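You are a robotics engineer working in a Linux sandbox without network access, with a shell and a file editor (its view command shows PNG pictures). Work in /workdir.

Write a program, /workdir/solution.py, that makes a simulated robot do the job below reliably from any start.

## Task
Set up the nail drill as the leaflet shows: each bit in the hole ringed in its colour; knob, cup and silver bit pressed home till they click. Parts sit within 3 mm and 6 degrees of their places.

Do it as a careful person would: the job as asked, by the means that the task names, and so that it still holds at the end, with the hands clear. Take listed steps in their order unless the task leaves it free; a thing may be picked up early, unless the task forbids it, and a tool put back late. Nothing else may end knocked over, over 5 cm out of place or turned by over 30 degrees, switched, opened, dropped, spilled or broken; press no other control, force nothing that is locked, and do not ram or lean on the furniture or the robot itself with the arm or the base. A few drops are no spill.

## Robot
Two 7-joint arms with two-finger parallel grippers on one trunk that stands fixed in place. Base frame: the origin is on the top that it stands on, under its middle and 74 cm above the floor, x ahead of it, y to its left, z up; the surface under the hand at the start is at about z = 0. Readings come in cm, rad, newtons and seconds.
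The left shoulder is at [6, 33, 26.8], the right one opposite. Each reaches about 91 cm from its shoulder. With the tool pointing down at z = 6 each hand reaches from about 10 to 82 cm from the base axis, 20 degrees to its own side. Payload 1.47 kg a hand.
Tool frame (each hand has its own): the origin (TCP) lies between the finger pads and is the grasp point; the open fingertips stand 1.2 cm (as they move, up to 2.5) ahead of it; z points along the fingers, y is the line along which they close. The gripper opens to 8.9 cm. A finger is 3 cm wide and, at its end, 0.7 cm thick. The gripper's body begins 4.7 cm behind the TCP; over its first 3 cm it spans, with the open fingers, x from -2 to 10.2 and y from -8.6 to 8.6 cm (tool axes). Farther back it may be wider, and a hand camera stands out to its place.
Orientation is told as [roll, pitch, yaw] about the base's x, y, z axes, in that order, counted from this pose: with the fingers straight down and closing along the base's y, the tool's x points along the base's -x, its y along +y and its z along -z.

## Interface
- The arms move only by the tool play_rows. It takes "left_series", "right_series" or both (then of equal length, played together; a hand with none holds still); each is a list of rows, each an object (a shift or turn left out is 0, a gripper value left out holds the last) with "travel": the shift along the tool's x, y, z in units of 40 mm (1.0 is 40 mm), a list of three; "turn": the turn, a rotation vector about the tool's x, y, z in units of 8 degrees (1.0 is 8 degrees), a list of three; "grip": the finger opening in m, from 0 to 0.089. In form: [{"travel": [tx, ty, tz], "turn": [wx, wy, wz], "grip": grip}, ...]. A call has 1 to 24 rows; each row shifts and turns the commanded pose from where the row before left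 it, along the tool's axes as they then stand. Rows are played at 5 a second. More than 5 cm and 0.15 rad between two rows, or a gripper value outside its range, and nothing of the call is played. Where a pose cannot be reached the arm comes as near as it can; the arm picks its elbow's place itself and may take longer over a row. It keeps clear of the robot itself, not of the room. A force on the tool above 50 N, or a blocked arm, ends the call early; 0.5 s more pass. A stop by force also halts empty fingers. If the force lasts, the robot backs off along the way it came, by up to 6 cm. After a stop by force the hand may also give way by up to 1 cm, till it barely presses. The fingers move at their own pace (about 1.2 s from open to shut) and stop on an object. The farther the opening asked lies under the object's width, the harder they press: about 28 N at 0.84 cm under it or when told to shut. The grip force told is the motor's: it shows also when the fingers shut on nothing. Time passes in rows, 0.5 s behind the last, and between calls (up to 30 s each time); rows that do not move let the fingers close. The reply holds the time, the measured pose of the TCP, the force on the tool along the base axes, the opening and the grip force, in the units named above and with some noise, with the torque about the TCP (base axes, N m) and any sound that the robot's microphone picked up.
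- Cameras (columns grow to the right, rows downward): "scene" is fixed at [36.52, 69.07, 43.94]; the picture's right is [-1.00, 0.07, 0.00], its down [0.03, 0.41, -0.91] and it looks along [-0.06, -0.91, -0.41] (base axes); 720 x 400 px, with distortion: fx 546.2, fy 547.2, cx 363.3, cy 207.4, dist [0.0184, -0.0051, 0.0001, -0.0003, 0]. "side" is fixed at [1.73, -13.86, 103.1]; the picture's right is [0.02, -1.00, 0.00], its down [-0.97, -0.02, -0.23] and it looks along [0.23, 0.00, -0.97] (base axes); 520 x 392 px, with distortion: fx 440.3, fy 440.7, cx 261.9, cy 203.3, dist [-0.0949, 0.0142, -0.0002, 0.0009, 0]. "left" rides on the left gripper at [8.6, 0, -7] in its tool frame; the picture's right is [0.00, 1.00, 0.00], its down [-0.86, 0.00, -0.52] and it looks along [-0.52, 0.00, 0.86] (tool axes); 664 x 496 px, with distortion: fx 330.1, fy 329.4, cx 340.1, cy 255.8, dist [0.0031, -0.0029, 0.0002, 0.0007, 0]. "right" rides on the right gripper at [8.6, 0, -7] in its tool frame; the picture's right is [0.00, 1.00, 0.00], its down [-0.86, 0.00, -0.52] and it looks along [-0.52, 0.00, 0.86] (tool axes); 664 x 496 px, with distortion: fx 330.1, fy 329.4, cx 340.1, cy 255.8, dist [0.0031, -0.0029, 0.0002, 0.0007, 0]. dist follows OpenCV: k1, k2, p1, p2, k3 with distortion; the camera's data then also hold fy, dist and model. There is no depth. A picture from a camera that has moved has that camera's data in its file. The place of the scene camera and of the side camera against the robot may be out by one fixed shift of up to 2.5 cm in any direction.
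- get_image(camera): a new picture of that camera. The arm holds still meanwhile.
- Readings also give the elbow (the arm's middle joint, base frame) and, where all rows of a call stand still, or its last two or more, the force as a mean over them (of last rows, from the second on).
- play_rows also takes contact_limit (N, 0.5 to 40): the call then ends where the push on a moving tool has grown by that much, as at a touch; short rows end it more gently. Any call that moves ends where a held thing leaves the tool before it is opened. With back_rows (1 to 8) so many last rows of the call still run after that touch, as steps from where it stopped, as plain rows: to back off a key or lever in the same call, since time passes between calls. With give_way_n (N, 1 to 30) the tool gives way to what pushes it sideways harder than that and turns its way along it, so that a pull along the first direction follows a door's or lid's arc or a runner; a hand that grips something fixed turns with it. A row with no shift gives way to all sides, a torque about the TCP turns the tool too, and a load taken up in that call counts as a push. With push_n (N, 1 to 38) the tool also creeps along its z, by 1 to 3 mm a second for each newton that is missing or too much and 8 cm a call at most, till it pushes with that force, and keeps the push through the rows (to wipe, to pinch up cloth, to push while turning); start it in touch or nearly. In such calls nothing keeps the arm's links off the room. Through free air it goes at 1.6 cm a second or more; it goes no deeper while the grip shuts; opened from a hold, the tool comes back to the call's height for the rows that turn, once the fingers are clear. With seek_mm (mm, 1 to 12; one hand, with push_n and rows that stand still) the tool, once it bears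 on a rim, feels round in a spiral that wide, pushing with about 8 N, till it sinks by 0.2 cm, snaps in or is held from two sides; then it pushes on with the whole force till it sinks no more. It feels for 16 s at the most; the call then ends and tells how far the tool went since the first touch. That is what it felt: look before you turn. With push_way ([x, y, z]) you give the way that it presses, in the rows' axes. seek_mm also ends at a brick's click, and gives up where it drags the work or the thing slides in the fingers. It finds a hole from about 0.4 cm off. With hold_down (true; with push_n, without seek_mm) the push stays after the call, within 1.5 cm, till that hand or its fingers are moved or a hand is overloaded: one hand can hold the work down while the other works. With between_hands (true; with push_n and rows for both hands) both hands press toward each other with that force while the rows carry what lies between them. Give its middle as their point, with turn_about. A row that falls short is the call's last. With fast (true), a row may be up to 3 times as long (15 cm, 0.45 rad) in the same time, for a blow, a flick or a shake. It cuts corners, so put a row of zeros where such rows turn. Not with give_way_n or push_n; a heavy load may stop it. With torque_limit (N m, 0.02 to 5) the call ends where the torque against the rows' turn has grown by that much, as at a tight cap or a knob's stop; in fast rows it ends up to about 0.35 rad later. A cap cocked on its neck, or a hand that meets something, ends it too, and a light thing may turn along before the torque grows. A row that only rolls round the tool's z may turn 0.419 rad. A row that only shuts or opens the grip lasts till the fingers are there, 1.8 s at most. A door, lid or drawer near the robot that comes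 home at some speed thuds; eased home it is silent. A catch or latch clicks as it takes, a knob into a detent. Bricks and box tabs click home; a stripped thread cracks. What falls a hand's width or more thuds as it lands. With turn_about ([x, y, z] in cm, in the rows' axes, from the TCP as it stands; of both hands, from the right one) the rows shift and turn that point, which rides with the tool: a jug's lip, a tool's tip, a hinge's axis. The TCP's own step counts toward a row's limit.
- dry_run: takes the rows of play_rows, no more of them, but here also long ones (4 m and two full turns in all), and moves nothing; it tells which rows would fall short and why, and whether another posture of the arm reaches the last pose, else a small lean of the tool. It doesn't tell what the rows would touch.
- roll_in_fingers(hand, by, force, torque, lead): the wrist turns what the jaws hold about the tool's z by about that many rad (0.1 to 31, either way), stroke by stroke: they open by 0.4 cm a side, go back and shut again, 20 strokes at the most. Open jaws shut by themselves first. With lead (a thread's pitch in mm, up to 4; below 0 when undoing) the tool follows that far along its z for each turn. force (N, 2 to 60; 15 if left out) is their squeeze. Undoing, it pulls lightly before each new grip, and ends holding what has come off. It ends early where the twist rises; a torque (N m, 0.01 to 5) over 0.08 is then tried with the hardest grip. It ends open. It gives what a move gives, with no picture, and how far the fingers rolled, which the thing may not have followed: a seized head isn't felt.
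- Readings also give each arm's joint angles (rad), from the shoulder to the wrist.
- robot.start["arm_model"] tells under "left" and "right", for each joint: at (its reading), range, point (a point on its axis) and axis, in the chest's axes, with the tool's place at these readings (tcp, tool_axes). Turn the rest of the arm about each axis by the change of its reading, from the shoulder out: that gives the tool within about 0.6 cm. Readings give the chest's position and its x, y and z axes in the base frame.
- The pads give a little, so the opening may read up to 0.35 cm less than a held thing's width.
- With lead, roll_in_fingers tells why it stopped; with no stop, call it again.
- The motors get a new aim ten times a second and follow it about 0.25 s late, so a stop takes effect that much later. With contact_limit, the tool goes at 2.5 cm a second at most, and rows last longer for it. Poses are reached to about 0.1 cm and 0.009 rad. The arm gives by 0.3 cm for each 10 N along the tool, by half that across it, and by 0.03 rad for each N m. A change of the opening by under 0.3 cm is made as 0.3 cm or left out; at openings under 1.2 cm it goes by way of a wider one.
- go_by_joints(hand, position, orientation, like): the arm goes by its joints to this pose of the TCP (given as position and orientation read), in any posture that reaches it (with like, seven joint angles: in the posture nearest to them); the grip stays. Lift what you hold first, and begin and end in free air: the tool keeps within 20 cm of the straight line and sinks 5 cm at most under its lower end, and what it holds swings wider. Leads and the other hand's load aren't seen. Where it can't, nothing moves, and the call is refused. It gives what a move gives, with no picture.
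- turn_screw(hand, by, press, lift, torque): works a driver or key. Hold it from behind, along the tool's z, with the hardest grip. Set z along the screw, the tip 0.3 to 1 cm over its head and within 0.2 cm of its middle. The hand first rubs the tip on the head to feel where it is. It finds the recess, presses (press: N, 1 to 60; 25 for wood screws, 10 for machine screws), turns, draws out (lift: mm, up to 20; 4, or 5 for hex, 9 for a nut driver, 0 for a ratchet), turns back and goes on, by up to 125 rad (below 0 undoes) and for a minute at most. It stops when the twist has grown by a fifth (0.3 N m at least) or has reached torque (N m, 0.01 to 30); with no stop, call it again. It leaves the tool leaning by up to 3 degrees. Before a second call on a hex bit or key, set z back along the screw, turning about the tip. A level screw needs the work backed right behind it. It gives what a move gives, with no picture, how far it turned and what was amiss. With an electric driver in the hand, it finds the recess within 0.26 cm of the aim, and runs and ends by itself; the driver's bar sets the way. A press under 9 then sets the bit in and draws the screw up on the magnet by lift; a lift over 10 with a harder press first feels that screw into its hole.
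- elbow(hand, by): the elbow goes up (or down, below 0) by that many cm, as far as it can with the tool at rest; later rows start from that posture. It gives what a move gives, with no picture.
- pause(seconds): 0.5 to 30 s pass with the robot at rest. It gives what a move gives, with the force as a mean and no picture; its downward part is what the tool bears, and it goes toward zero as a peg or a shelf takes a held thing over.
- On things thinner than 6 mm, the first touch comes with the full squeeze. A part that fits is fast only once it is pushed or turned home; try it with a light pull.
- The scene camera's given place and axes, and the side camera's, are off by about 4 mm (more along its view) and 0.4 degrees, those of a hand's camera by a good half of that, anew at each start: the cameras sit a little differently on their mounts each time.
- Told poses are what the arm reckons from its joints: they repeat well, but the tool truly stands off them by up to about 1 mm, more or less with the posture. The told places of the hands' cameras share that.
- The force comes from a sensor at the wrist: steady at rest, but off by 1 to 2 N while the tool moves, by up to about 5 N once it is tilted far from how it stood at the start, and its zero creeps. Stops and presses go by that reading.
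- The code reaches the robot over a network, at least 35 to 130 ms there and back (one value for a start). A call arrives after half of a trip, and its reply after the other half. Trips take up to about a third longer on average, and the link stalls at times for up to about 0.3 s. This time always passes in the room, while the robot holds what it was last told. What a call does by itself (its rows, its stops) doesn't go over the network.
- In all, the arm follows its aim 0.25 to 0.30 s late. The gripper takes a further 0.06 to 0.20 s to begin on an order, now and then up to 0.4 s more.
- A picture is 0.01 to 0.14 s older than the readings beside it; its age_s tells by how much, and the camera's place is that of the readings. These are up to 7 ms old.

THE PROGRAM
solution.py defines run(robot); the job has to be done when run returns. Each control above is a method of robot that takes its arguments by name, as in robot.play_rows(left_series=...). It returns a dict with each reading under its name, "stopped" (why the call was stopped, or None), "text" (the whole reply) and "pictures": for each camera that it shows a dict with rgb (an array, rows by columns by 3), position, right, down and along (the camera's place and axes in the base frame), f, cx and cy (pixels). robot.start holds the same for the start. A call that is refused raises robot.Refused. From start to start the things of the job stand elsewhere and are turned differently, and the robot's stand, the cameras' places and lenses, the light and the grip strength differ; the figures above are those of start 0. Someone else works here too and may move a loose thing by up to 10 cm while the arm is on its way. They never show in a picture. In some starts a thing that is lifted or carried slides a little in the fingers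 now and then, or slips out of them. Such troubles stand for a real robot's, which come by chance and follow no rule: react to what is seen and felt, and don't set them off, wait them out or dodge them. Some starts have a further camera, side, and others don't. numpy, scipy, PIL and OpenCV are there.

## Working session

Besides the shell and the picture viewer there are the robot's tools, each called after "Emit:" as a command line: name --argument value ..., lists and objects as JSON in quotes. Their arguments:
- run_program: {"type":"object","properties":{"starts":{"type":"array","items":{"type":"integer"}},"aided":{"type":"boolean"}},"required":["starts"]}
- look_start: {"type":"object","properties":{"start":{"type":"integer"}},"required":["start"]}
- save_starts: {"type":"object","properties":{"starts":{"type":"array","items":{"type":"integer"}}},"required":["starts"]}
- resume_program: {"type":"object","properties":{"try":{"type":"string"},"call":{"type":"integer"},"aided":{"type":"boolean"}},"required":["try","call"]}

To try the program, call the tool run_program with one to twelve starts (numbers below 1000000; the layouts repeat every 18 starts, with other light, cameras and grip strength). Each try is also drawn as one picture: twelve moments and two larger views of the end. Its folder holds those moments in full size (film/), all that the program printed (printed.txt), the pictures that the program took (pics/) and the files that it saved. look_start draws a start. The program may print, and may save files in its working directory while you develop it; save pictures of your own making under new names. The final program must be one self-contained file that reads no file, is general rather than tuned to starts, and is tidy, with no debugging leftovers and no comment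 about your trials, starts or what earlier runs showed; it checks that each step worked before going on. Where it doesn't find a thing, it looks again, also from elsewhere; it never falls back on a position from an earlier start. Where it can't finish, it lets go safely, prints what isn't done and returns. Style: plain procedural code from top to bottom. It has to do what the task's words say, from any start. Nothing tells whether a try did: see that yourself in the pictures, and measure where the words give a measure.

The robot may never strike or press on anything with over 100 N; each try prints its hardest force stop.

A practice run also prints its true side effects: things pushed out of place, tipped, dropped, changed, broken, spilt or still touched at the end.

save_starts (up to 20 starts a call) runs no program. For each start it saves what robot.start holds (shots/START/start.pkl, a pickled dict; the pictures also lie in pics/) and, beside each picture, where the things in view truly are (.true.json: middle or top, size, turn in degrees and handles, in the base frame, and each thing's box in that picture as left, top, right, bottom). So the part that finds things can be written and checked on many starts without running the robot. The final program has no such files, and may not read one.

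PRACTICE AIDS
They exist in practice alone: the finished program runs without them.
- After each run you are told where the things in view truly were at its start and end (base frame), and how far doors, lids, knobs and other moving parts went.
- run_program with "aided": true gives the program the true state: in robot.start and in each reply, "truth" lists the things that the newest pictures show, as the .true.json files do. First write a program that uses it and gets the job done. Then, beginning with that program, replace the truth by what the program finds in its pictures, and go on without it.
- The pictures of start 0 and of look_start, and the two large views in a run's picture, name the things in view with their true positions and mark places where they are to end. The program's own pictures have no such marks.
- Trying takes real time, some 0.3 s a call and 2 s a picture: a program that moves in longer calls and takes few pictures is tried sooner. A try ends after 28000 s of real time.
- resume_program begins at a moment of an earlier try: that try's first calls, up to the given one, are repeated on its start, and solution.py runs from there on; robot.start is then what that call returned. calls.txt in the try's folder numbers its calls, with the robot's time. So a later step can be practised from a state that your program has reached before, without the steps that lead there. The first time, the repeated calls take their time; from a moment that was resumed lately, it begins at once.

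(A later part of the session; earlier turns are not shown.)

```bash
cd /workdir; cat dev/p2_models.py; cat dev/p6_find.py
```

```text
# ---------------------------------------------------------------- the things

# A thing is made of pieces. A piece is a profile of (radius, height, colour of the band that ends there),
# swept round a rectangular core; it stands as it does in the finished set-up, with its foot at the origin.

def piece(profile, core=(0, 0), at=(0, 0, 0), turn=(0, 0, 0), solid=True, outer=True):
    return dict(profile=profile, core=np.array(core, float), place=frame(at, turn), solid=solid, outer=solid and outer)


def box(length, width, height, rounding, colour, top=None, **where):
    core = (length / 2 - rounding, width / 2 - rounding)
    profile = [(-min(core), 0, ""), (rounding, 0, colour), (rounding, height, colour), (-min(core), height, top or colour)]
    return piece(profile, core, **where)


def mark(at, bands, core=(0, 0)):
    """Flat bands on a top: the radius at which each begins and its colour."""
    ends = [radius for radius, _ in bands[1:]] + [-min(core)]
    profile = [(bands[0][0] + 0.1, 0, ""), (bands[0][0], 0, "")]
    return piece(profile + [(end, 0, colour) for end, (_, colour) in zip(ends, bands)], core, at, solid=False)


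def turned(colour, *outline):
    """A solid of revolution from radii and heights."""
    return piece([(0, outline[0][1], "")] + [(r, z, colour) for r, z in outline] + [(0, outline[-1][1], colour)])


def bit(colour, *head):
    return [turned("steel", (0.09, 0), (0.15, 0.08), (0.15, head[0][1])), turned(colour, *head)]


def sleeve(colour):
    return [piece([(0, 0, ""), (0.53, 0, "hollow")]
                  + [(r, z, colour) for r, z in ((0.65, 0), (0.65, 1.58), (0.57, 1.77), (0.38, 1.88), (0, 1.9))])]


BASE_TOP, BLOCK_TOP = 5.0, 2.0
RECESS, SHAFT, WELL, BRUSH_HOLE = (-3.8, 2.0), (8.55, -3.9), (8.55, 2.4), (-10.0, -4.0)
HOLES = [(x, y) for y in (1.5, -1.5) for x in (-5.8, -2.9, 0.0)]
PEGS = [(x, y) for y in (1.5, -1.5) for x in (2.9, 5.8)]
RACK_SLOTS, RACK_TOP, RACK_DEPTH = [-11.2 + 3.2 * i for i in range(8)], 2.0, 1.4
LEAN = np.radians(32)

SHAPES = {
    "finger": [box(2.92, 3.6, 0.2, 0.27, "dark", at=(0, -1.9, 0)), box(3.15, 3.8, 0.49, 0.33, "dark", at=(0, -1.9, 0.2)),
               box(1.55, 4.5, 0.69, 0.55, "dark", at=(0, -3.04, 0.69))],
    "base": [box(25, 13, BASE_TOP, 0.65, "shade", "white"),
             mark((-0.8, -3.9, BASE_TOP), [(0.01, "dark")], (5.48, 1.48)),
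             mark((*RECESS, BASE_TOP), [(0.1, "shade")], (7.48, 2.48)),
             mark((*WELL, BASE_TOP), [(1.85, "shade")]), mark((*BRUSH_HOLE, BASE_TOP), [(0.65, "dark")]),
             piece([(0.3, 0, ""), (0.3, 1.0, ""), (0, 1.0, "")], at=(*SHAFT, BASE_TOP))],
    "leaflet": [box(42, 31, 0.4, 0.05, "print", at=(0, 8.3, 13.1), turn=X * (np.pi / 2 - LEAN)),
                box(42, 10, 7, 0.05, "", at=(0, 9.5, 0)), box(42, 5, 16, 0.05, "", at=(0, 13.5, 0)),
                box(42, 19, 1, 0.05, "", at=(0, 10, 0))],
    "rack": [box(26, 4.4, RACK_TOP, 0.3, "plank", "wood")]
            + [mark((x, 0, RACK_TOP), [(0.31, "funnel")]) for x in RACK_SLOTS[1:-1]],
    "rest": [box(8, 4, 0.6, 0.1, "grey")]
            + [box(1.1, 3.2, 1.35, 0.05, "", at=(x, 0, 0)) for x in (-3.2, 3.2)],
    "block": [box(15, 5, BLOCK_TOP, 0.3, "slate")]
             + [mark((x, y, BLOCK_TOP), [(0.755, "ring"), (0.333, "hole")]) for x, y in HOLES]
             + [piece([(0.51, 0, ""), (0.51, 1.08, "slate"), (0.36, 1.4, "slate"), (0, 1.4, "grey")],
                      at=(x, y, BLOCK_TOP), outer=False) for x, y in PEGS],
    "hood": [box(15.7, 5.7, 5.5, 0.1, "clear")],
    "green bit": bit("green", (0.4, 2.63), (0.5, 2.8), (0.5, 3.7), (0.42, 4.15), (0.27, 4.5), (0.08, 4.7)),
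    "yellow bit": bit("yellow", (0.45, 2.6), (0.5, 2.72), (0.5, 4.28), (0.43, 4.4)),
    "pink bit": bit("pink", (0.41, 2.63), (0.45, 2.8), (0.45, 3.35), (0.22, 4.22), (0.1, 4.3)),
    "white bit": bit("shade", (0.28, 2.63), (0.36, 2.85), (0.4, 3.42), (0.31, 3.9), (0.07, 4.4)),
    "blue bit": bit("blue", *[(0.55 * np.sin(a), 3.15 - 0.55 * np.cos(a)) for a in np.linspace(0.28, 3.0, 10)]),
    "red bit": bit("red", (0.55, 2.6), (0.6, 2.72), (0.6, 3.6), (0.55, 3.7)),
    "silver bit": bit("steel", (0.3, 2.63), (0.35, 2.75), (0.35, 4.0), (0.28, 4.1)),
    "brush": [turned("magenta", (0.53, 0), (0.6, 0.17), (0.6, 4.58), (0.5, 4.72)), turned("brass", (0.48, 4.72), (0.57, 6.2))],
    "purple sleeve": sleeve("purple"),
    "orange sleeve": sleeve("orange"),
    "knob": [piece([(0, 0, ""), (1.38, 0, "knurl"), (1.38, 1.3, "knurl"), (1.35, 1.5, "rose"), (1.2, 1.65, "rose"),
                    (0, 1.7, "rose")])],
    "cup": [piece([(0, 0, ""), (1.72, 0, "dark"), (1.8, 0.08, "rim"), (1.8, 0.36, "rim"), (1.8, 4.27, "dark"),
                   (1.65, 4.4, "dark"), (1.25, 4.4, "dark"), (0, 4.4, "hole")])],
    "handpiece": [turned("rose", (1.1, 0), (1.2, 0.12), (1.2, 7.8)),
                  piece([(1.2, 7.8, ""), (1.13, 9.0, "dark"), (0.92, 10.35, "dark"), (0.9, 10.4, "")]),
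                  piece([(0.86, 10.4, ""), (0.72, 11.88, "steel"), (0.66, 12, "steel"), (0.29, 12, "steel"),
                         (0.175, 11.88, "funnel"), (0, 11.88, "hole")])],
}

# The colour by which each thing is looked for.
KEYS = {"base": "white", "leaflet": "print", "rack": "wood", "rest": "grey", "block": "slate", "hood": "clear",
        "white bit": "shade", "silver bit": "steel", "brush": "magenta", "knob": "rose", "cup": "dark", "handpiece": "rose"}
KEYS.update({name: name.split()[0] for name in SHAPES if name not in KEYS})
# The ways in which each thing can rest: its tilt in degrees, and its height over the top; first as it is laid out.
RESTS = {name: [(0, 0)] for name in SHAPES}
RESTS.update({name: [(84, 0)] for name in SHAPES if name.endswith("bit")})
RESTS.update({name: [(0, 0), (90, 0), (180, 0)] for name in ("knob", "purple sleeve", "orange sleeve")})
RESTS.update({"red bit": [(90, 0), (81, 0)], "blue bit": [(82.5, 0)], "brush": [(90, 0)], "cup": [(90, 0), (0, 0), (180, 0)],
              "handpiece": [(90, 0.6), (90, 0)], "hood": [(0, 0), (90, 0)]})
# The quarter turns about its length that leave the hood's outline much the same.
HOOD_ROLLS = np.array([frame(2.75 * Z, X * k * np.pi / 2) @ frame(-2.75 * Z) for k in range(4)])
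BENEATH = {"handpiece": ("rest",)}
TOPS = {"base": BASE_TOP, "block": BLOCK_TOP, "hood": 5.5}
# How far a thing on a level top may be off its first estimate: three shifts and three turns.
ON_TOP = (1, 1, 0.02, 0, 0, 0.3)
IN_HOLE = (0.2, 0.2, 0.03, 0.06, 0.06, 0)
RACKED = ["green bit", "yellow bit", "pink bit", "brush", "red bit", "blue bit", "white bit", "silver bit"]


def outline(core, radius, step):
    """Points round a rounded rectangle: their share of the core and their outward direction."""
    share, outward = [], []
    corners = np.array([(1, 1), (-1, 1), (-1, -1), (1, -1), (1, 1)])
    arc = 8 if radius > 0.45 else 4 if radius > 0.12 else 1
    for k in range(4):
        angles = np.pi / 2 * (k + np.arange(arc + 1) / arc)
        straight = int(np.ceil(2 * core[k % 2] / step))
        share += [corners[k]] * arc + list(np.linspace(corners[k], corners[k + 1], straight, endpoint=False))
        outward += [(np.cos(a), np.sin(a)) for a in list(angles[:-1]) + [angles[-1]] * straight]
    return np.array(share, float), np.array(outward)


def mesh(part):
    """The faces of a piece and those of its edges that can show in a picture."""
    core, profile = part["core"], part["profile"]
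    radius = max(r for r, _, _ in profile)
    step = np.clip((core.max() + radius) / 7, 0.22, 2.0)
    rings, colours = [profile[0][:2]], []
    for (r0, z0, _), (r1, z1, colour) in zip(profile, profile[1:]):
        count = int(np.hypot(r1 - r0, z1 - z0) / step + 0.999)
        rings += list(np.linspace((r0, z0), (r1, z1), count + 1)[1:])
        colours += [colour] * count
    r, z = np.array(rings).T[..., None, None]
    share, outward = outline(core, radius, step)
    flat = share * np.maximum(core + np.minimum(r, 0), 0) + outward * np.maximum(r, 0)
    corner = apply(part["place"], np.concatenate([flat, z + 0 * flat[..., :1]], -1))
    after = np.roll(corner, -1, 1)
    centre = (corner[1:] + corner[:-1] + after[1:] + after[:-1]) / 4
    area = np.linalg.norm(np.cross(after[1:] - corner[:-1], corner[1:] - after[:-1]), axis=-1) / 2
    side = unit(outward + np.roll(outward, -1, 0)) * np.diff(z, axis=0)
    normal = unit(np.concatenate([side, -np.diff(r, axis=0) + 0 * side[..., :1]], -1)) @ part["place"][:3, :3].T
    colour = np.broadcast_to(np.array(colours)[:, None], area.shape)
    face = np.arange(area.size).reshape(area.shape)
    start = np.vstack([corner[1:-1].reshape(-1, 3), after[:-1].reshape(-1, 3)])
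    end = np.vstack([after[1:-1].reshape(-1, 3), after[1:].reshape(-1, 3)])
    one, two = np.r_[face[:-1].ravel(), face.ravel()], np.r_[face[1:].ravel(), np.roll(face, -1, 1).ravel()]
    centre, normal, colour = centre.reshape(-1, 3), normal.reshape(-1, 3), colour.ravel()
    bend = np.sum(normal[one] * normal[two], 1)
    drawn = (colour[one] != "") | (colour[two] != "")
    sharp = (colour[one] != colour[two]) | (bend < 0.6)
    keep = drawn & (sharp | (bend < 0.9999)) & (np.linalg.norm(end - start, axis=1) > 0.01)
    return dict(centre=centre, normal=normal, colour=colour, area=area.ravel(), edge=(start + end)[keep] / 2,
                along=(end - start)[keep], one=normal[one[keep]], two=normal[two[keep]], sharp=sharp[keep],
                outer=np.full(keep.sum(), part["outer"]))


def kind(name):
    return name.rstrip(" 12")


def model(name):
    """The pieces of a thing joined, with the boxes that hold them and a few points on its skin."""
    models = W.setdefault("models", {})
    if kind(name) not in models:
        parts = SHAPES[kind(name)]
        meshes = [mesh(part) for part in parts]
        joined = {key: np.concatenate([one[key] for one in meshes]) for key in meshes[0]}
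        joined["bulk"], owners = [], []
        for part in parts:
            radii, heights = np.array([band[:2] for band in part["profile"]]).T
            owners.append(len(joined["bulk"]) if part["solid"] else 0)
            if part["solid"]:
                size = (*(2 * (part["core"] + radii.max())), np.ptp(heights))
                joined["bulk"].append((part["place"] @ frame(Z * heights.min()), size, radii.max()))
        joined["slabs"] = [slab(*bulk) for bulk in joined["bulk"]]
        joined["edge owner"] = np.repeat(owners, [len(one["edge"]) for one in meshes])
        joined["face owner"] = np.repeat(owners, [len(one["centre"]) for one in meshes])
        joined["skin"] = joined["edge"][np.linspace(0, len(joined["edge"]) - 1, 80).astype(int)]
        joined["middle"] = (joined["centre"].min(0) + joined["centre"].max(0)) / 2
        joined["reach"] = np.linalg.norm(joined["edge"] - joined["middle"], axis=1).max()
        models[kind(name)] = joined
    return models[kind(name)]


# ---------------------------------------------------------------- finding by colour

# Each colour against the table's, as logarithms: brightness, red over green, blue over green; then their spreads.
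COLOURS = {
    "white": (0.65, -0.43, 0.44, 0.22, 0.07, 0.08), "shade": (0.25, -0.33, 0.37, 0.35, 0.11, 0.11),
    "dark": (-0.65, -0.4, 0.48, 0.33, 0.17, 0.12), "hole": (-1.0, -0.35, 0.45, 0.5, 0.25, 0.25),
    "grey": (-0.1, -0.44, 0.5, 0.3, 0.08, 0.07), "clear": (0.15, -0.36, 0.46, 0.16, 0.08, 0.06),
    "steel": (0.2, -0.35, 0.4, 0.35, 0.11, 0.12), "rose": (0.2, -0.13, 0.41, 0.35, 0.08, 0.08),
    "wood": (0.22, -0.25, 0.13, 0.25, 0.05, 0.07), "brass": (0.0, -0.22, -0.42, 0.3, 0.08, 0.17),
    "blue": (-0.1, -0.78, 1.0, 0.35, 0.2, 0.17), "green": (-0.3, -1.15, 0.02, 0.35, 0.25, 0.12),
    "red": (-0.25, 0.55, 0.37, 0.35, 0.17, 0.13), "purple": (-0.1, -0.05, 1.05, 0.35, 0.12, 0.2),
    "yellow": (0.2, -0.3, -0.6, 0.3, 0.08, 0.22), "pink": (0.15, 0.04, 0.57, 0.35, 0.11, 0.1),
    "orange": (-0.1, 0.15, -0.16, 0.33, 0.06, 0.08), "knurl": (-1.0, -0.15, 0.3, 0.35, 0.2, 0.2),
    "slate": (-0.3, -0.46, 0.51, 0.33, 0.08, 0.07), "magenta": (-0.05, 0.22, 0.64, 0.33, 0.13, 0.1),
    "print": (0.45, -0.4, 0.38, 0.4, 0.07, 0.08), "rust": (-0.65, 0.28, -0.35, 0.3, 0.06, 0.1),
    "plank": (0.0, -0.17, 0.08, 0.25, 0.05, 0.06), "umber": (-0.7, -0.13, -0.08, 0.25, 0.05, 0.08)}
IN_SHADE = {"orange": "rust", "plank": "umber"}
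RINGS = ["green", "yellow", "pink", "blue", "white", "red"]


def shades(view):
    """The picture as brightness and two tints, counted from the table's colour."""
    if "shades" not in view:
        logs = np.log(cv2.GaussianBlur(view["rgb"].astype(np.float32), (0, 0), 0.7) + 3)
        few = logs[::4, ::4].reshape(-1, 3)
        red, blue = few[:, 0] - few[:, 1], few[:, 1] - few[:, 2]
        table = few[(red > 0.25) & (red < 0.8) & (blue > 0.3) & (blue < 0.9) & (few[:, 0] > 3.8)]
        if len(table) > 0.04 * len(few):
            depth = table[:, 0] - table[:, 2]
            low, high = np.percentile(depth, (40, 90))
            W["table colour"][view["hand"]] = np.median(table[(depth >= low) & (depth <= high)], 0)
        logs -= W["table colour"].get(view["hand"], np.log(np.float32([126, 80, 46])))
        view["shades"] = np.dstack([logs.mean(2), logs[..., 0] - logs[..., 1], logs[..., 2] - logs[..., 1]])
    return view["shades"]


def likeness(view, colour):
    """How much each pixel looks like a colour, from 0 to 1."""
    if colour not in view:
        bright, red, blue = np.moveaxis(shades(view), 2, 0)
        if colour == "table":
            sheen = np.clip((blue - red) / 0.62, 0, 1)
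            off = ((red + 0.28 * sheen) / 0.04) ** 2 + ((blue - 0.34 * sheen) / 0.05) ** 2
            off += ((bright - 0.4 * sheen) / np.where(bright < 0, np.float32(0.45), np.float32(0.2))) ** 2
            view["off table"] = off + 5 * sheen ** 2
            view[colour] = 1 / (1 + (off / 16) ** 2)
        elif colour == "ring":
            view[colour] = np.max([likeness(view, one) for one in RINGS], 0)
        else:
            likeness(view, "table")
            mean, spread = np.split(np.float32(COLOURS[colour]), 2)
            bright = np.clip(mean[0], bright, bright + view.get("shadow", 0))
            off = sum(((plane - m) / s) ** 2 for plane, m, s in zip((bright, red, blue), mean, spread))
            view[colour] = 1 / (1 + (off / 8) ** 2) / (1 + np.exp(np.clip((off - view["off table"]) / 3, -20, 20)))
        if colour == "clear" and "hood" in W["last seen"]:
            view[colour] = np.maximum(view[colour], veiled(bright, red, blue))
    return view[colour]


def veiled(bright, red, blue):
    """Where the table shows a little greyer than round about, as it does through one wall of an overturned hood."""
    grey = cv2.GaussianBlur(blue - red, (0, 0), 1.5)
    step = grey - cv2.morphologyEx(grey, cv2.MORPH_OPEN, np.ones((111, 111), np.uint8))
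    return np.clip((step - 0.08) / 0.15, 0, 1) / (1 + (((bright - 0.1) / 0.25) ** 2 + ((red + blue - 0.12) / 0.12) ** 2) ** 2)


def cover(view, slabs, balls=None, grow=0.0):
    """The pixels in which slabs or balls show."""
< truncated lines 249-285 >
...(shape["one"] - shape["two"], axis=1)
        running = np.cumsum(np.linalg.norm(shape["along"], axis=1) * bend * shape["outer"])
        edges = np.searchsorted(running, (np.arange(110) + dice.random(110)) / 110 * running[-1])
        shape["probes"] = np.array(faces), edges
    return shape["probes"]


def agreement(view, name, poses, usable, others=None):
    """How well a thing at each pose explains the colours in and around it, and how much of it is in sight.

    A thing that stands among others is hidden by their slabs; else all that is not usable counts as hidden.
    """
    shape, (faces, edges) = model(name), probes(name)
    eye = apply(inv(poses), view["camera"][None, :3, 3])
    facing = np.clip(np.sum(unit(eye - shape["centre"][faces]) * shape["normal"][faces], 2), 0, 0.8) ** 1.5
    pixels = project(view, apply(poses, shape["centre"][faces]))
    shown = [True, True]
    for i, (points, owners) in enumerate(((shape["centre"][faces], shape["face owner"][faces]),
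                                          (shape["edge"][edges], shape["edge owner"][edges]))):
        if len(poses) == 1 or name in RACKED:
            shown[i] = ~self_hidden(name, np.tile(points, (len(poses), 1)), np.tile(owners, len(poses)),
                                    np.repeat(eye[:, 0], len(points), 0)).reshape(len(poses), -1)
    facing *= shown[0]
    if others is None:
        weight = facing * sample(usable, pixels)
    else:
        weight = facing * sample(view["no arm"], pixels) * ~hidden(view, apply(poses[0], shape["centre"][faces]), others)
    inside = np.zeros(facing.shape)
    for colour in set(shape["colour"][faces]):
        these = shape["colour"][faces] == colour
        looks = [sample(likeness(view, one), pixels[:, these]) for one in {colour, IN_SHADE.get(colour, colour)}]
        inside[:, these] = np.max(looks, 0, initial=0.45 * (colour == "steel"))
    sight = unit(eye - shape["edge"][edges])
    one, two = (np.sum(sight * shape[side][edges], 2, keepdims=True) for side in ("one", "two"))
    outward = shape["one"][edges] * np.abs(two) + shape["two"][edges] * np.abs(one) + 1e-6
    outward = unit(outward - sight * np.sum(outward * sight, 2, keepdims=True))
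    gap = 0.04 * shape["reach"] ** 0.5 + 2.5 * np.linalg.norm(eye, axis=2, keepdims=True) / view["focal"][0]
    pixels = project(view, apply(poses, shape["edge"][edges] + gap * outward))
    rim = ((one * two)[..., 0] < 0.02) * shown[1] * sample(usable, pixels)
    ground = [sample(likeness(view, one), pixels) for one in ["table"] + [KEYS[one] for one in BENEATH.get(name, ())]]
    outside = 0.6 * (1 - sample(likeness(view, KEYS[kind(name)]), pixels)) + 0.4 * np.max(ground, 0)
    inside = np.sum(weight * inside, 1) / (weight.sum(1) + 0.03 * facing.sum(1) + 1e-9)
    outside = (np.sum(rim * outside, 1) + 1.7) / (rim.sum(1) + 2)
    return inside * outside ** 1.5, weight.sum(1) / (facing.sum(1) + 1e-9)


def resting_poses(name):
    """The ways in which a thing can lie on a level top."""
    shape, poses = model(name), []
    for tilt, lift in RESTS[kind(name)]:
        pose = frame(turn=(Y if name == "hood" else X) * np.radians(tilt))
        middle, lowest = apply(pose, shape["middle"]), apply(pose, shape["edge"])[:, 2].min()
        poses.append(shifted(pose, (-middle[0], -middle[1], lift - lowest)))
    return poses


def spin(poses, centres, angles):
    """Poses turned about upright axes through the centres."""
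    turn = np.tile(np.eye(4), (len(angles), 1, 1))
    turn[:, :3, :3] = rot(angles[:, None] * Z)
    return shifted(turn @ shifted(poses, -centres), centres)


def best_pose_at(view, name, rest, seed, usable):
    """A random search for the pose that best explains the picture around a pixel of the thing's key colour."""
    shape, dice = model(name), W["dice"]
    faces = probes(name)[0]
    keyed = apply(rest, shape["centre"][faces[shape["colour"][faces] == KEYS[kind(name)]]])
    count = int(np.clip(60 * shape["reach"], 100, 700))
    anchors = keyed[dice.integers(len(keyed), size=count)]
    places = on_level(view, np.tile(seed, (count, 1)), anchors[:, 2])
    poses = shifted(spin(np.tile(rest, (count, 1, 1)), anchors, dice.uniform(0, 2 * np.pi, count)), places - anchors)
    shift, turn = 0.25 * shape["reach"] ** 0.7, 0.25
    for count in range(7):
        if count in (3, 5) and name in RACKED:
            head = np.tile(apply(poses[0], keyed.mean(0)), (90, 1))
            poses = np.concatenate([poses, spin(np.tile(poses[0], (90, 1, 1)), head, np.arange(90) * np.pi / 45)])
        score, seen = agreement(view, name, poses, usable)
        best = np.argsort(-score * np.minimum(seen + 0.4, 1))[:12]
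        poses = poses[np.r_[best, best[dice.integers(1 + dice.integers(12, size=120))]]]
        noise = dice.normal(0, 1, (len(poses), 3)) * (np.arange(len(poses)) >= 12)[:, None]
        poses = shifted(spin(poses, apply(poses, [shape["middle"]])[:, 0], noise[:, 2] * turn), noise * (shift, shift, 0))
        shift, turn = 0.65 * shift, 0.65 * turn
    return poses[0], score[best[0]]


def scale_at(view, point):
    """Pixels to the centimetre at a point."""
    return view["focal"][0] / max(3.0, (point - view["camera"][:3, 3]) @ view["camera"][:3, 2])


def middle_of(name, pose):
    return apply(pose, model(name)["middle"])


def judge(views, name, pose, skip, among=False):
    """How well a pose agrees with the colours of each picture, and how well each shows it."""
    scores, weights, middle = np.zeros(len(views)), np.zeros(len(views)), middle_of(name, pose)
    others = occluders(skip) if among else None
    for i, view in enumerate(views):
        scale = scale_at(view, middle)
        if np.all(np.abs(project(view, middle) - view["centre"]) < view["centre"] + 0.5 * scale * model(name)["reach"]):
            score, seen = agreement(view, name, pose[None], open_pixels(view, skip), others)
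            scores[i], weights[i] = score[0], seen[0] ** 2 * (scale / 8) ** 3
    return scores, weights


def rest_under(handpiece):
    return frame(apply(handpiece, Z * 4.6) * (1, 1, 0), Z * np.arctan2(handpiece[1, 2], handpiece[0, 2]))


def is_on_rest(handpiece):
    return 1.5 < handpiece[2, 3] < 2.5


def rest_seen(views, handpiece):
    """How clearly the grey rest shows on either side of the lying handpiece."""
    strips = apply(rest_under(handpiece), [(x, y, 0.6) for x in np.linspace(-3.4, 3.4, 9) for y in (-1.7, 1.7)])
    grey, shown = 0.05, 0.1
    for view in views:
        pixels = project(view, strips)
        weight = sample(open_pixels(view, ("handpiece", "rest")), pixels) * ~hidden(view, strips, slabs_of("handpiece", handpiece))
        grey, shown = grey + weight @ sample(likeness(view, "grey"), pixels), shown + weight.sum()
    return grey / shown


def centred_on_wood(views, rack):
    """The rack moved along its length to where its top covers most of the wood that the pictures show."""
    along = np.arange(-25, 25.1, 0.25)
    top, wood = apply(rack, [(x, y, RACK_TOP) for x in along for y in (-1.2, 0, 1.2)]), np.zeros(3 * len(along))
    for view in views:
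        wood += sample((likeness(view, "wood") - 0.3) * open_pixels(view, ["rack"] + RACKED), project(view, top))
    covered = np.convolve(wood.reshape(-1, 3).sum(1), np.ones(105), "same") - 0.2 * np.abs(along)
    return rack @ frame(X * along[covered[48:-48].argmax() + 48])


def weigh(views, name, pose, skip, among=False, slack=ON_TOP, axes=None, tries=1):
    """A pose bettered by its edges, and a score for how well it explains the pictures."""
    weights = judge(views, name, pose, skip, among)[1]
    best = [views[i] for i in np.argsort(-weights)[:3] if weights[i] > 0.2 * weights.max()]
    span = int(np.clip(0.5 * scale_at(best[0], pose[:3, 3]), 5, 12)) if best else 5
    found, start = [], centred_on_wood(best, pose) if name == "rack" else pose
    for _ in range(tries):
        fitted, borne, _ = fit(best, name, start, slack, axes, others=occluders(skip), spans=(span, 4, 3, 2))
        scores, weights = judge(views, name, fitted, skip, among)
        found.append((scores @ weights / (weights.sum() + 0.1) * (0.2 + 0.8 * borne), fitted))
        score, pose = max(found, key=lambda one: one[0])
        if borne > 0.8 and pose is fitted or score < 0.1:
            break
        x, y, yaw = W["dice"].normal(0, (0.25, 0.25, 0.06))
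        start = shifted(spin(pose[None], middle_of(name, pose)[None], np.array([yaw]))[0], (x, y, 0))
    if name == "handpiece" and best:
        grey = rest_seen(best, pose)
        score *= 0.3 + min(grey, 0.75) if is_on_rest(pose) else 0.9 - 0.7 * grey
    W["borne"] = borne  #DEV
    return score, pose


def has_like_ends(name, pose):
    return name == "block" or is_lying(pose) and name not in RACKED + ["hood"]


def reversed_pose(name, pose):
    """The thing in the same place with its ends swapped."""
    return spin(pose[None], middle_of(name, pose)[None], np.array([np.pi]))[0]


def by_red_band(views, hood, like):
    """The hood's pose, rolled so that its rim is where the pictures show a red band; if in doubt, like another pose."""
    sides = [(x, 2.85, 0) for x in range(-7, 8)] + [(7.85, y, 0) for y in range(-2, 3)]
    rim = np.vstack([sides, np.negative(sides)])
    outward, strips = np.trunc(rim / (7.8, 2.8, 1)), rim[:, None] + np.outer(np.arange(0, 1.65, 0.1), Z)
    scores = []
    for pose in hood @ HOOD_ROLLS:
        points, weights, bands = apply(pose, strips), [], []
        for view in views:
            pixels = project(view, points)
            facing = np.sum(unit(view["camera"][:3, 3] - points[:, 0]) * (outward @ pose[:3, :3].T), 1)
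            shown = (sample(view["free"], pixels).min(1) > 0.9) & ~hidden(view, points[:, 2], occluders(("hood",)))
            pink = sample(shades(view), pixels)[..., 1:].sum(2)
            weights += list(facing * (facing > 0.15) * shown)
            bands += list(np.clip(pink[:, :7].max(1) - np.median(pink[:, 9:], 1), -0.3, 0.3) - 0.12)
        scores.append(np.dot(weights, bands) / (sum(weights) + 2) + pose[:3, 2] @ (0.03 * like[:3, 2] + 0.01 * Z))
    log("  band", np.round(scores, 2))  #DEV
    return hood @ HOOD_ROLLS[np.argmax(scores)]


def on_table(view, pose, name, usable):
    """Whether the picture shows table all round a thing."""
    angles = np.arange(40) * 2.4
    spread = np.linspace(1.0, 4.0, 40) + model(name)["reach"]
    ring = middle_of(name, pose) * (1, 1, 0) + spread[:, None] * np.c_[np.cos(angles), np.sin(angles), 0 * angles]
    weight = sample(usable, project(view, ring))
    return weight @ sample(likeness(view, "table"), project(view, ring)) > 0.2 * weight.sum()


def guesses_on_top(view, name, skip, near, radius, top=None):
    """Poses of a thing that rests on the table or on the top of another, one for each patch of its key colour."""
    level = W["at"][top][2, 3] + TOPS[top] if top else 0.0
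    shape, usable = model(name), open_pixels(view, skip + (("base", top) if top else ()))
    ground = on_level(view, np.dstack(np.meshgrid(*[np.arange(0.0, n, 2) for n in usable.shape[::-1]])), level + 1)
    size = np.ptp(shape["centre"][shape["colour"] == KEYS[kind(name)]], axis=0).min().clip(0.8, 6)
    scale = scale_at(view, ground[len(ground) // 3, ground.shape[1] // 2])
    keyed = np.maximum(likeness(view, KEYS[kind(name)]), likeness(view, "knurl") if name == "knob" and name in W["last seen"] else 0)
    strength = cv2.GaussianBlur((keyed * usable)[::2, ::2], (0, 0), 0.1 * size * scale)
    strength *= (np.linalg.norm(ground[..., :2] - near[:2], axis=2) < radius + shape["reach"]) & within_reach(ground)
    strength *= strength > 0.25
    strength *= 0.1 + cv2.blur(likeness(view, "table")[::2, ::2], (int(scale * (1 + shape["reach"])) | 1,) * 2)
    if top:
        strength *= gaps(ground, slabs_of(top, W["at"][top])[:1]) < 1.1
    for _ in range(6):
        row, column = np.unravel_index(strength.argmax(), strength.shape)
        if not strength[row, column]:
            return
        strength *= np.linalg.norm(ground - ground[row, column], axis=2) > 0.5 + 0.7 * shape["reach"]
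        for rest in resting_poses(name)[:None if name in W["last seen"] else 1]:
            pose, score = best_pose_at(view, name, shifted(rest, Z * level), 2.0 * np.array([column, row]), usable)
            if score > 0.15 if top else score > 0.25 and on_table(view, pose, name, usable):
                yield pose
                if name == "base" or has_like_ends(name, pose):
                    yield reversed_pose(name, pose)


def search_rack(views, name, slots=RACK_SLOTS, least=0.33):
    """The pose of a part that stands in one of the rack's slots; None if it is not seen there."""
    found = [(least, None)]
    for x in slots:
        mouth = W["at"]["rack"] @ frame((x, 0, RACK_TOP))
        pose = shifted(mouth, -Z * RACK_DEPTH)
        taken = any(np.linalg.norm(one[:2, 3] - mouth[:2, 3]) < 1 for other, one in W["at"].items() if other != name)
        if not taken and judge(views, name, pose, (name,), True)[0].max() > least / 2:
            found.append(weigh(views, name, pose, (name,), True, IN_HOLE, mouth))
    W["found"] = found  #DEV
    log("  rack", name, np.round([one[0] for one in found[1:]], 2))  #DEV
    return max(found, key=lambda one: one[0])[1]


def search(views, name, fresh=1, near=np.zeros(3), radius=np.inf, least=0.33, loyalty=1.08):
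    """The pose of a thing that is looked for in the newest pictures and judged in all; None if it is not seen."""
    skip = (name,) + BENEATH.get(kind(name), ())
    found = [(least + 0.05 * (name == "silver bit" and name not in W["at"]), None)]
    if name in W["at"]:
        among = lowest_point(name, W["at"][name]) > 1.5
        known = [weigh(views, name, W["at"][name], skip, among, tries=14)]
        if has_like_ends(name, W["at"][name]):
            known.append(weigh(views, name, reversed_pose(name, known[0][1]), skip, among, tries=3))
        found += [(loyalty * score, pose) for score, pose in known]
    lost = W["last seen"].get(name)
    tops = [top for top in TOPS if lost is not None and lost[2] > 4 and top in W["at"] and top != name
            and gaps(lost * (1, 1, 0), slabs_of("base", W["at"]["base"])) < 12]
    for view in views[-fresh:]:
        for top in [None] + tops:
            for pose in guesses_on_top(view, name, skip, near, radius, top):
                if all(one != name or np.linalg.norm(spot - middle_of(name, pose)) > 2.5 for one, spot in W["mistaken"]):
                    score, pose = weigh(views, name, pose, skip, bool(top), tries=4 if np.isfinite(radius) or name in BENEATH else 1)
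                    found.append((score - 0.08 * bool(top), pose))
    W["found"] = found  #DEV
    return max(found, key=lambda one: one[0])[1]


def within_reach(points):
    """Whether points lie within the arms' reach and on this side of the wall."""
    near = np.linalg.norm(np.abs(points[..., :2]) - (6, 33), axis=-1) < 95
    return near & (gaps(points, W["walls"]) > -2) if "leaflet" in W["at"] else near
```

```bash
cd /workdir; cat dev/p9_job.py | sed -n 1,290p
```

```text
# ---------------------------------------------------------------- taking a part

def review(view, wanted):
    """Measures the wanted part anew, and follows any other thing that has been moved."""
    for name, pose in list(W["at"].items()):
        if name not in W["in"] and name not in (wanted, "leaflet", "rest"):
            skip = (name,) + BENEATH.get(name, ())
            score, weight = judge([view], name, pose, skip)
            if weight[0] > 1 and (score[0] < 0.2 or name == W["in"].get(wanted)):
                moved = search([view], name, near=middle_of(name, pose), radius=11, least=0.45, loyalty=1.3)
                log("review", name, score, weight, pp(pose), "->", None if moved is None else pp(moved))  #DEV
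                if moved is not None:
                    found_at(name, moved)
    middle, holder, pose = middle_of(wanted, W["at"][wanted]), W["in"].get(wanted), None
    if holder == "rack":
        along = apply(inv(W["at"]["rack"]), middle)[0]
        pose = search_rack([view], wanted, [min(RACK_SLOTS, key=lambda x: abs(x - along))], 0.14)
    if pose is None:
        holder, pose = None, search([view], wanted, near=middle, radius=2)
    if pose is None:
        W["last seen"][wanted] = middle
        pose = search([view], wanted, near=middle, radius=11)
    log("recheck", wanted, round(max(one[0] for one in W["found"]), 2), pp(W["at"][wanted]), "->", None if pose is None else pp(pose))  #DEV
    if pose is None:
        forget(wanted, middle)
        raise Trouble(f"the {wanted} is not where it was")
    if wanted == "hood" and wanted in W["last seen"]:
        pose = by_red_band([view], pose, W["at"][wanted])
    found_at(wanted, pose, holder)


def forget(name, near):
    W["at"].pop(name, None)
    W["in"].pop(name, None)
    W["last seen"][name], W["views"] = near, []
    W["unseen"][:] = 1


def is_held(hand, name):
    return abs(W["width"][hand] - GRIPS[kind(name)][2] + 0.1) < 0.45


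def squared(name, grip):
    """The grip once the fingers have turned the part along their faces; a ball stays as it is."""
    axis, pivot = grip[:3, 2], apply(grip, Z * GRIPS[kind(name)][0])
    if name == "blue bit" or abs(axis[1]) > 0.9:
        return grip
    return frame(pivot, np.cross(axis, unit(axis * (1, 0, 1)))) @ frame(-pivot) @ grip


def fetch(name, place):
    """Takes up a part so that it can be brought to its place."""
    for count in range(4):
        plan = plan_fetch(name, W["at"][name], place)
        if plan["cost"] > 9:
            others = [plan_fetch(name, W["at"][name], None, makeshift) for makeshift in (False, True)]
            plan = min([plan] + others, key=lambda one: one["cost"] + 5 * (one is not plan))
        hand, opening = plan["hand"], plan["opening"]
        log("plan", name, hand, round(plan["cost"], 1), round(opening, 1), pp(plan["hold"]))  #DEV
        if not np.isfinite(plan["cost"]):
            if count > 1 or not look_closely(middle_of(name, W["at"][name]), circle(0.8, 5 + count), 17):
                raise Trouble(f"there is no way to take the {name}")
            review(W["views"][-1], name)
            continue
        W["trying"] = hand, plan["path"][1]
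        park(other_hand(hand), W["at"][name][:3, 3])
        if abs(W["width"][hand] - opening) > 0.3:
            set_width(hand, opening)
        travel(hand, plan["q"])
        review(look(hand), name)
        pose = spun_like(name, W["at"][name], plan["path"][1] @ inv(plan["hold"]))
        path = pick_paths(pose[None], plan["hold"][None])[0]
        near = np.linalg.norm(path[0, 1, :3, 3] - plan["path"][1, :3, 3]) < 1.5
        if near and np.linalg.norm(turn_between(path[0, 1], plan["path"][1])) < 0.2 and np.isfinite(
                hand_costs(path, opening, obstacles((name,)))[0]):
            break
    else:
        raise Trouble(f"the {name} cannot be come at")
    above, tool = path[0]
    touch = is_lying(pose) and GRIPS[kind(name)][2] < 2
    move(hand, (between(above, tool, 0.25), 1.5))
    reply = move(hand, (shifted(tool, Z * 0.6), 0.5), (shifted(tool, Z * -0.4 * touch), 0.12 if touch else 0.2), contact_limit=5)
    log("pick landing", W["tool"][hand][:3, 3] - tool[:3, 3])  #DEV
    if W["tool"][hand][2, 3] > tool[2, 3] + 0.4:
        move(hand, (above, 1.5))
        raise Trouble(f"the fingers met something over the {name}: {reply['stopped']}")
    grip = inv(W["tool"][hand]) @ pose
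    set_width(hand, 0)
    if not is_held(hand, name):
        set_width(hand, opening)
        move(hand, (above, 1.5))
        raise Trouble(f"the fingers did not close on the {name}")
    W["held"][hand] = name, squared(name, between(inv(plan["hold"]), grip, 0.5))
    del W["at"][name]
    W["in"].pop(name, None)
    rise = above[:3, 3] - tool[:3, 3]
    steady(move(hand, (shifted(W["tool"][hand], 0.35 * rise), 0.5), (shifted(W["tool"][hand], rise), 1.5)), name)


def steady(reply, name):
    if reply["stopped"]:
        raise Trouble(f"stopped with the {name}: {reply['stopped']}")


def rise_clear(hand, height):
    """Straight up; the first step takes up what the arm has given under a push."""
    tool = W["tool"][hand]
    move(hand, (shifted(tool, Z * 1.4), 1.5))
    move(hand, (shifted(W["tool"][hand], Z * (tool[2, 3] + height - W["tool"][hand][2, 3])), 1.5))


def lay_aside(hand, name, place):
    """Leaves the held part on the table, where it can be taken in a better way."""
    plan = plan_aside(hand, name, place)
    if not np.isfinite(plan["cost"]):
        raise Trouble(f"there is no room to lay the {name} down")
    log("aside", name, round(plan["cost"], 1), pp(plan["path"][1]))  #DEV
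    W["trying"] = hand, plan["path"][1]
    carry(hand, plan["q"])
    set_down(hand, plan["path"][1])


def set_down(hand, tool):
    """Lowers the held part until it touches, and leaves it there."""
    move(hand, (shifted(tool, Z * 0.7), 0.4), (shifted(tool, Z * -0.5), 0.12), contact_limit=4)
    name, grip = W["held"].pop(hand)
    found_at(name, W["tool"][hand] @ grip)
    W["last seen"][name] = W["at"][name][:3, 3]
    set_width(hand, GRIPS[kind(name)][2] + LET_GO)
    rise_clear(hand, 5)


# ---------------------------------------------------------------- measuring a part against its seat

def watch(hand, name, place, high, low, anew=False):
    """Brings the other hand's camera to where it sees the part and its seat from a second side, or from a new one.

    The working hand will go between the tool poses high and low.
    """
    before = (W["tool"][other_hand(hand)] @ W["mount"][other_hand(hand)])[:3, 3]
    pose, mouth = shifted(home(place), high[:3, 3] - low[:3, 3]), apply(home(place), Z * place["depth"])
    own = (high @ W["mount"][hand])[:3, 3] - mouth
    distance = 18 + 1.1 * model(name)["reach"]
    slabs, eyes, costs = hand_slabs(high, W["width"][hand]) + occluders(), [], []
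    points = np.vstack([pose[:3, 3], mouth + 0.2 * Z, apply(pose, model(name)["skin"])])
    for bearing in np.arange(20) * np.pi / 10:
        for rise, farther in ((0.35, 0), (0.55, 0), (0.8, 0), (0.45, 8), (0.7, 8)):
            eyes.append(mouth + (distance + farther) * (rot(Z * bearing) @ rot(-Y * rise) @ X))
            unseen = blocked(points, eyes[-1], slabs).any(1)
            across = abs(np.sin(bearing - np.arctan2(own[1], own[0])))
            costs.append(6 * unseen[2:].mean() + 4 * unseen[:2].sum() + 5 * (1 - across) ** 1.5 + farther / 5
                         + anew * np.clip(12 - 0.8 * np.linalg.norm(eyes[-1] - before), 0, 8))
    tools = np.concatenate([viewpoints(other_hand(hand), eye, mouth + 1.5 * Z, 8) for eye in eyes])
    sink = low[:3, 3] - W["tool"][hand][:3, 3]
    wrist = arm_balls(hand, link_poses(hand, W["q"][hand]))[0, 17:]
    reserved = hand_slabs(low, W["width"][hand]) + [post(ball + sink - 4 * Z, ball, 4.5) for ball in wrist]
    crossed = np.maximum(0, SIDE[hand] * (apply(tools, [-25 * Z])[:, 0, 1] - mouth[1]))
    if not stand_at(other_hand(hand), tools, np.repeat(costs, 8) + crossed / 8, reserved):
        print(f"the {name} is watched by one camera only")
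    log("watch cost", round(costs[np.linalg.norm(np.array(eyes) - (W["tool"][other_hand(hand)] @ W["mount"][other_hand(hand)])[:3, 3], axis=1).argmin()], 1), "of", round(min(costs), 1))  #DEV


def tool_for(hand, place, height, aim=(0, 0)):
    """The tool pose that holds the part square over its seat, at a height."""
    name, grip = W["held"][hand]
    return spun_like(name, home(place), W["tool"][hand] @ grip) @ frame((*aim, height)) @ inv(grip)


def height_over(hand, place):
    return (inv(home(place)) @ W["tool"][hand] @ W["held"][hand][1])[2, 3]


def track(views, name, pose, axes, slack, stray, others, tries, enough=0.72):
    """Fits a thing from its expected pose and from others round it; gives the best and how well that is borne out.

    Slack tells how far it is likely to be off along and about the axes, and stray how far after a mishap.
    """
    found = []
    for count in range(tries):
        off = W["dice"].normal(0, stray) * (count > 1)
        start = axes @ frame(off[:3], off[3:]) @ inv(axes) @ pose
        fitted, borne, total = fit(views, name, start, np.divide(stray if count else slack, 3), axes,
                                   others=others, spans=(10, 6, 3, 2))
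        colour, seen = np.array([agreement(view, name, fitted[None], 0 * open_pixels(view), others) for view in views])[..., 0].T
        score = borne * (colour @ seen / (seen.sum() + 0.01)) ** 0.5 * min(1, total / 60)
        change = inv(axes) @ fitted @ inv(pose) @ axes
        surprise = np.sum((np.r_[change[:3, 3], turn_between(np.eye(4), change)] / np.add(slack, 0.003)) ** 2)
        found.append((score * (0.8 + 0.2 * np.exp(-surprise / 8)) * (0.95 if count else 1), score, fitted, count, borne, total))
        if count == 0 and found[0][0] > enough:
            break
    best = max(found, key=lambda one: one[0])
    log("    track", name, np.round([best[1], best[4], best[5]], 2), "try", best[3], "first", round(found[0][1], 2), "moved", (inv(axes) @ best[2] @ inv(pose) @ axes)[:3, 3], np.degrees(turn_between(pose, best[2]) @ axes[:3, :3]))  #DEV
    return best[2], best[1]


def look_at_seat(hand, name, place, pose):
    """Pictures of both hands' cameras, brought into accord by how each shows the part's holder."""
    holder, views = place["holder"], [{**look(one), "shadow": 0.8} for one in (hand, other_hand(hand))]
    others = occluders((holder, name)) + slabs_of(name, pose) * (name != "hood")
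    axes = W["at"][holder] @ frame(model(holder)["middle"])
    slack = np.array((0.2, 0.2, 0.15, 0, 0, 0.02 * (holder != "cup")) if holder != "handpiece" else (0.2, 0.2, 0.2, 0.03, 0.03, 0))
    seen, score = track(views, holder, W["at"][holder], axes, slack, 3 * slack, others, 5)
    if score < 0.25:
        seen = search(views, "base", 2, W["at"]["base"][:3, 3], 11)
        if seen is not None:
            found_at("base", seen)
        raise Trouble(f"the {holder} is not where it was")
    mouth = seen @ place["foot"] @ frame(Z * place["depth"])
    own = align([(views[0], holder, seen)], (0.06, 0.06, 0.06, 0.002, 0.002, 0.002), mouth, others, (4, 3, 2))[0]
    place_at(holder, shifted(seen, (own @ mouth - mouth)[:3, 3]))
    slack = np.array((0.2, 0.2, 0.2, 0.008, 0.008, 0.008))
    seen = track(views[1:], holder, W["at"][holder], views[1]["camera"], slack, 1.5 * slack, others, 6)[0]
    log("    view shifts", (own @ mouth - mouth)[:3, 3], (seen @ inv(W["at"][holder]) @ mouth - mouth)[:3, 3])  #DEV
    views[1]["camera"] = W["at"][holder] @ inv(seen) @ views[1]["camera"]
    return views


def shows_closed_end(views, cup):
    """Whether the pictures show the cup's upper end, and no dark mouth in it."""
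    centre, rim = (apply(cup, circle(radius) + 4.4 * Z) for radius in (0.6, 1.47))
    darker = []
    for view in views:
        covered = hidden(view, centre, occluders(("cup",))) | (sample(view["free"], project(view, centre)) < 0.5)
        if not covered.any() and unit(view["camera"][:3, 3] - centre[0]) @ cup[:3, 2] > 0.2:
            inner, outer = (np.median(sample(shades(view), project(view, ring))[:, 0]) for ring in (centre, rim))
            darker.append(outer - inner)
    log("  mouth", np.round(darker, 2))  #DEV
    return max(darker, default=1) < 0.4


def upended(name, pose):
    return pose @ frame(2 * model(name)["middle"], np.pi * X)


def measure_grip(hand, place, least=0.3):
    """Finds how the part sits in the fingers; tells how well the pictures bear that out."""
    name, grip = W["held"][hand]
    if not is_held(hand, name):
        raise Trouble(f"the {name} left the fingers")
    pose, angular = W["tool"][hand] @ grip, name in ("block", "hood")
    views = look_at_seat(hand, name, place, pose)
    axes, slack = pose @ frame(Z * GRIPS[kind(name)][0]), (0.1, 0.06, 0.1, 0.02, 0.035, 0.015 * angular)
    if name == "blue bit":
        slack = (0.1, 0.06, 0.1, 0.12, 0.12, 0)
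        seen, score = track(views, name, pose, axes, slack, (0.1, 0.05, 0.1, 0.2, 0.15, 0), occluders(), 30, enough=0.85)
    else:
        seen, score = track(views, name, pose, axes, slack, (0.3, 0.15, 0.4, 0.06, 0.1, 0.03 * angular), occluders(), 12)
    if score < 0.42:
        wide = track(views, name, pose, axes, slack, (0.7, 0.15, 0.8, 0.15, 0.45, 0.03 * angular), occluders(), 40)
        if wide[1] > max(0.45, score + 0.13):
            seen, score = wide
    keep(views, [(name, seen), (place["holder"], W["at"][place["holder"]])])  #DEV
    if score > least:
        if name == "cup" and shows_closed_end(views, seen):
            seen = upended(name, seen)
        if name == "hood" and name in W["last seen"]:
            seen = by_red_band(views, seen, seen)
        W["held"][hand] = name, inv(W["tool"][hand]) @ seen
    log("  part vs seat", round(score, 2), pp(inv(home(place)) @ W["tool"][hand] @ W["held"][hand][1]))  #DEV
    return score


def off_axis(hand, place):
    """How far the held part's foot is off the seat's axis."""
    return np.linalg.norm(apply(inv(home(place)) @ W["tool"][hand] @ W["held"][hand][1], [0 * Z, Z])[:, :2], axis=1).max()


def has_slid(hand, grip):
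    """Whether the held part sits so unlike an earlier grip that its way has to be planned anew."""
    change = inv(grip) @ W["held"][hand][1]
    return change[2, 2] < 0.985 or np.linalg.norm(change[:3, 3]) > 1.2


def measure_seated(hand, name, place):
    """Finds a part that has been let go at its seat; tells how high it stands over it."""
    angular = name in ("block", "hood")
    slack, stray = (0.1, 0.1, 0.15, 0.03, 0.03, 0.01 * angular), (0.15, 0.15, 0.5, 0.06, 0.06, 0.02 * angular)
    for least in (0.45, 0.4, 0.35):
        views = look_at_seat(hand, name, place, W["at"][name])
        axes = W["at"][name] @ frame(Z * place["depth"])
        seen, score = track(views, name, W["at"][name], axes, slack, stray, occluders((name,)), 10)
        keep(views, [(name, seen), (place["holder"], W["at"][place["holder"]])])  #DEV
        log("PLACED", name, round(score, 2), pp(inv(home(place)) @ seen))  #DEV
        offset = inv(home(place)) @ seen
        if name == "cup" and score > 0.3 and shows_closed_end(views, seen):
            found_at(name, upended(name, seen))
            raise Trouble("the cup stands upside down")
        if score > least and np.linalg.norm(apply(offset, Z * place["depth"])[:2]) < 0.4:
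```

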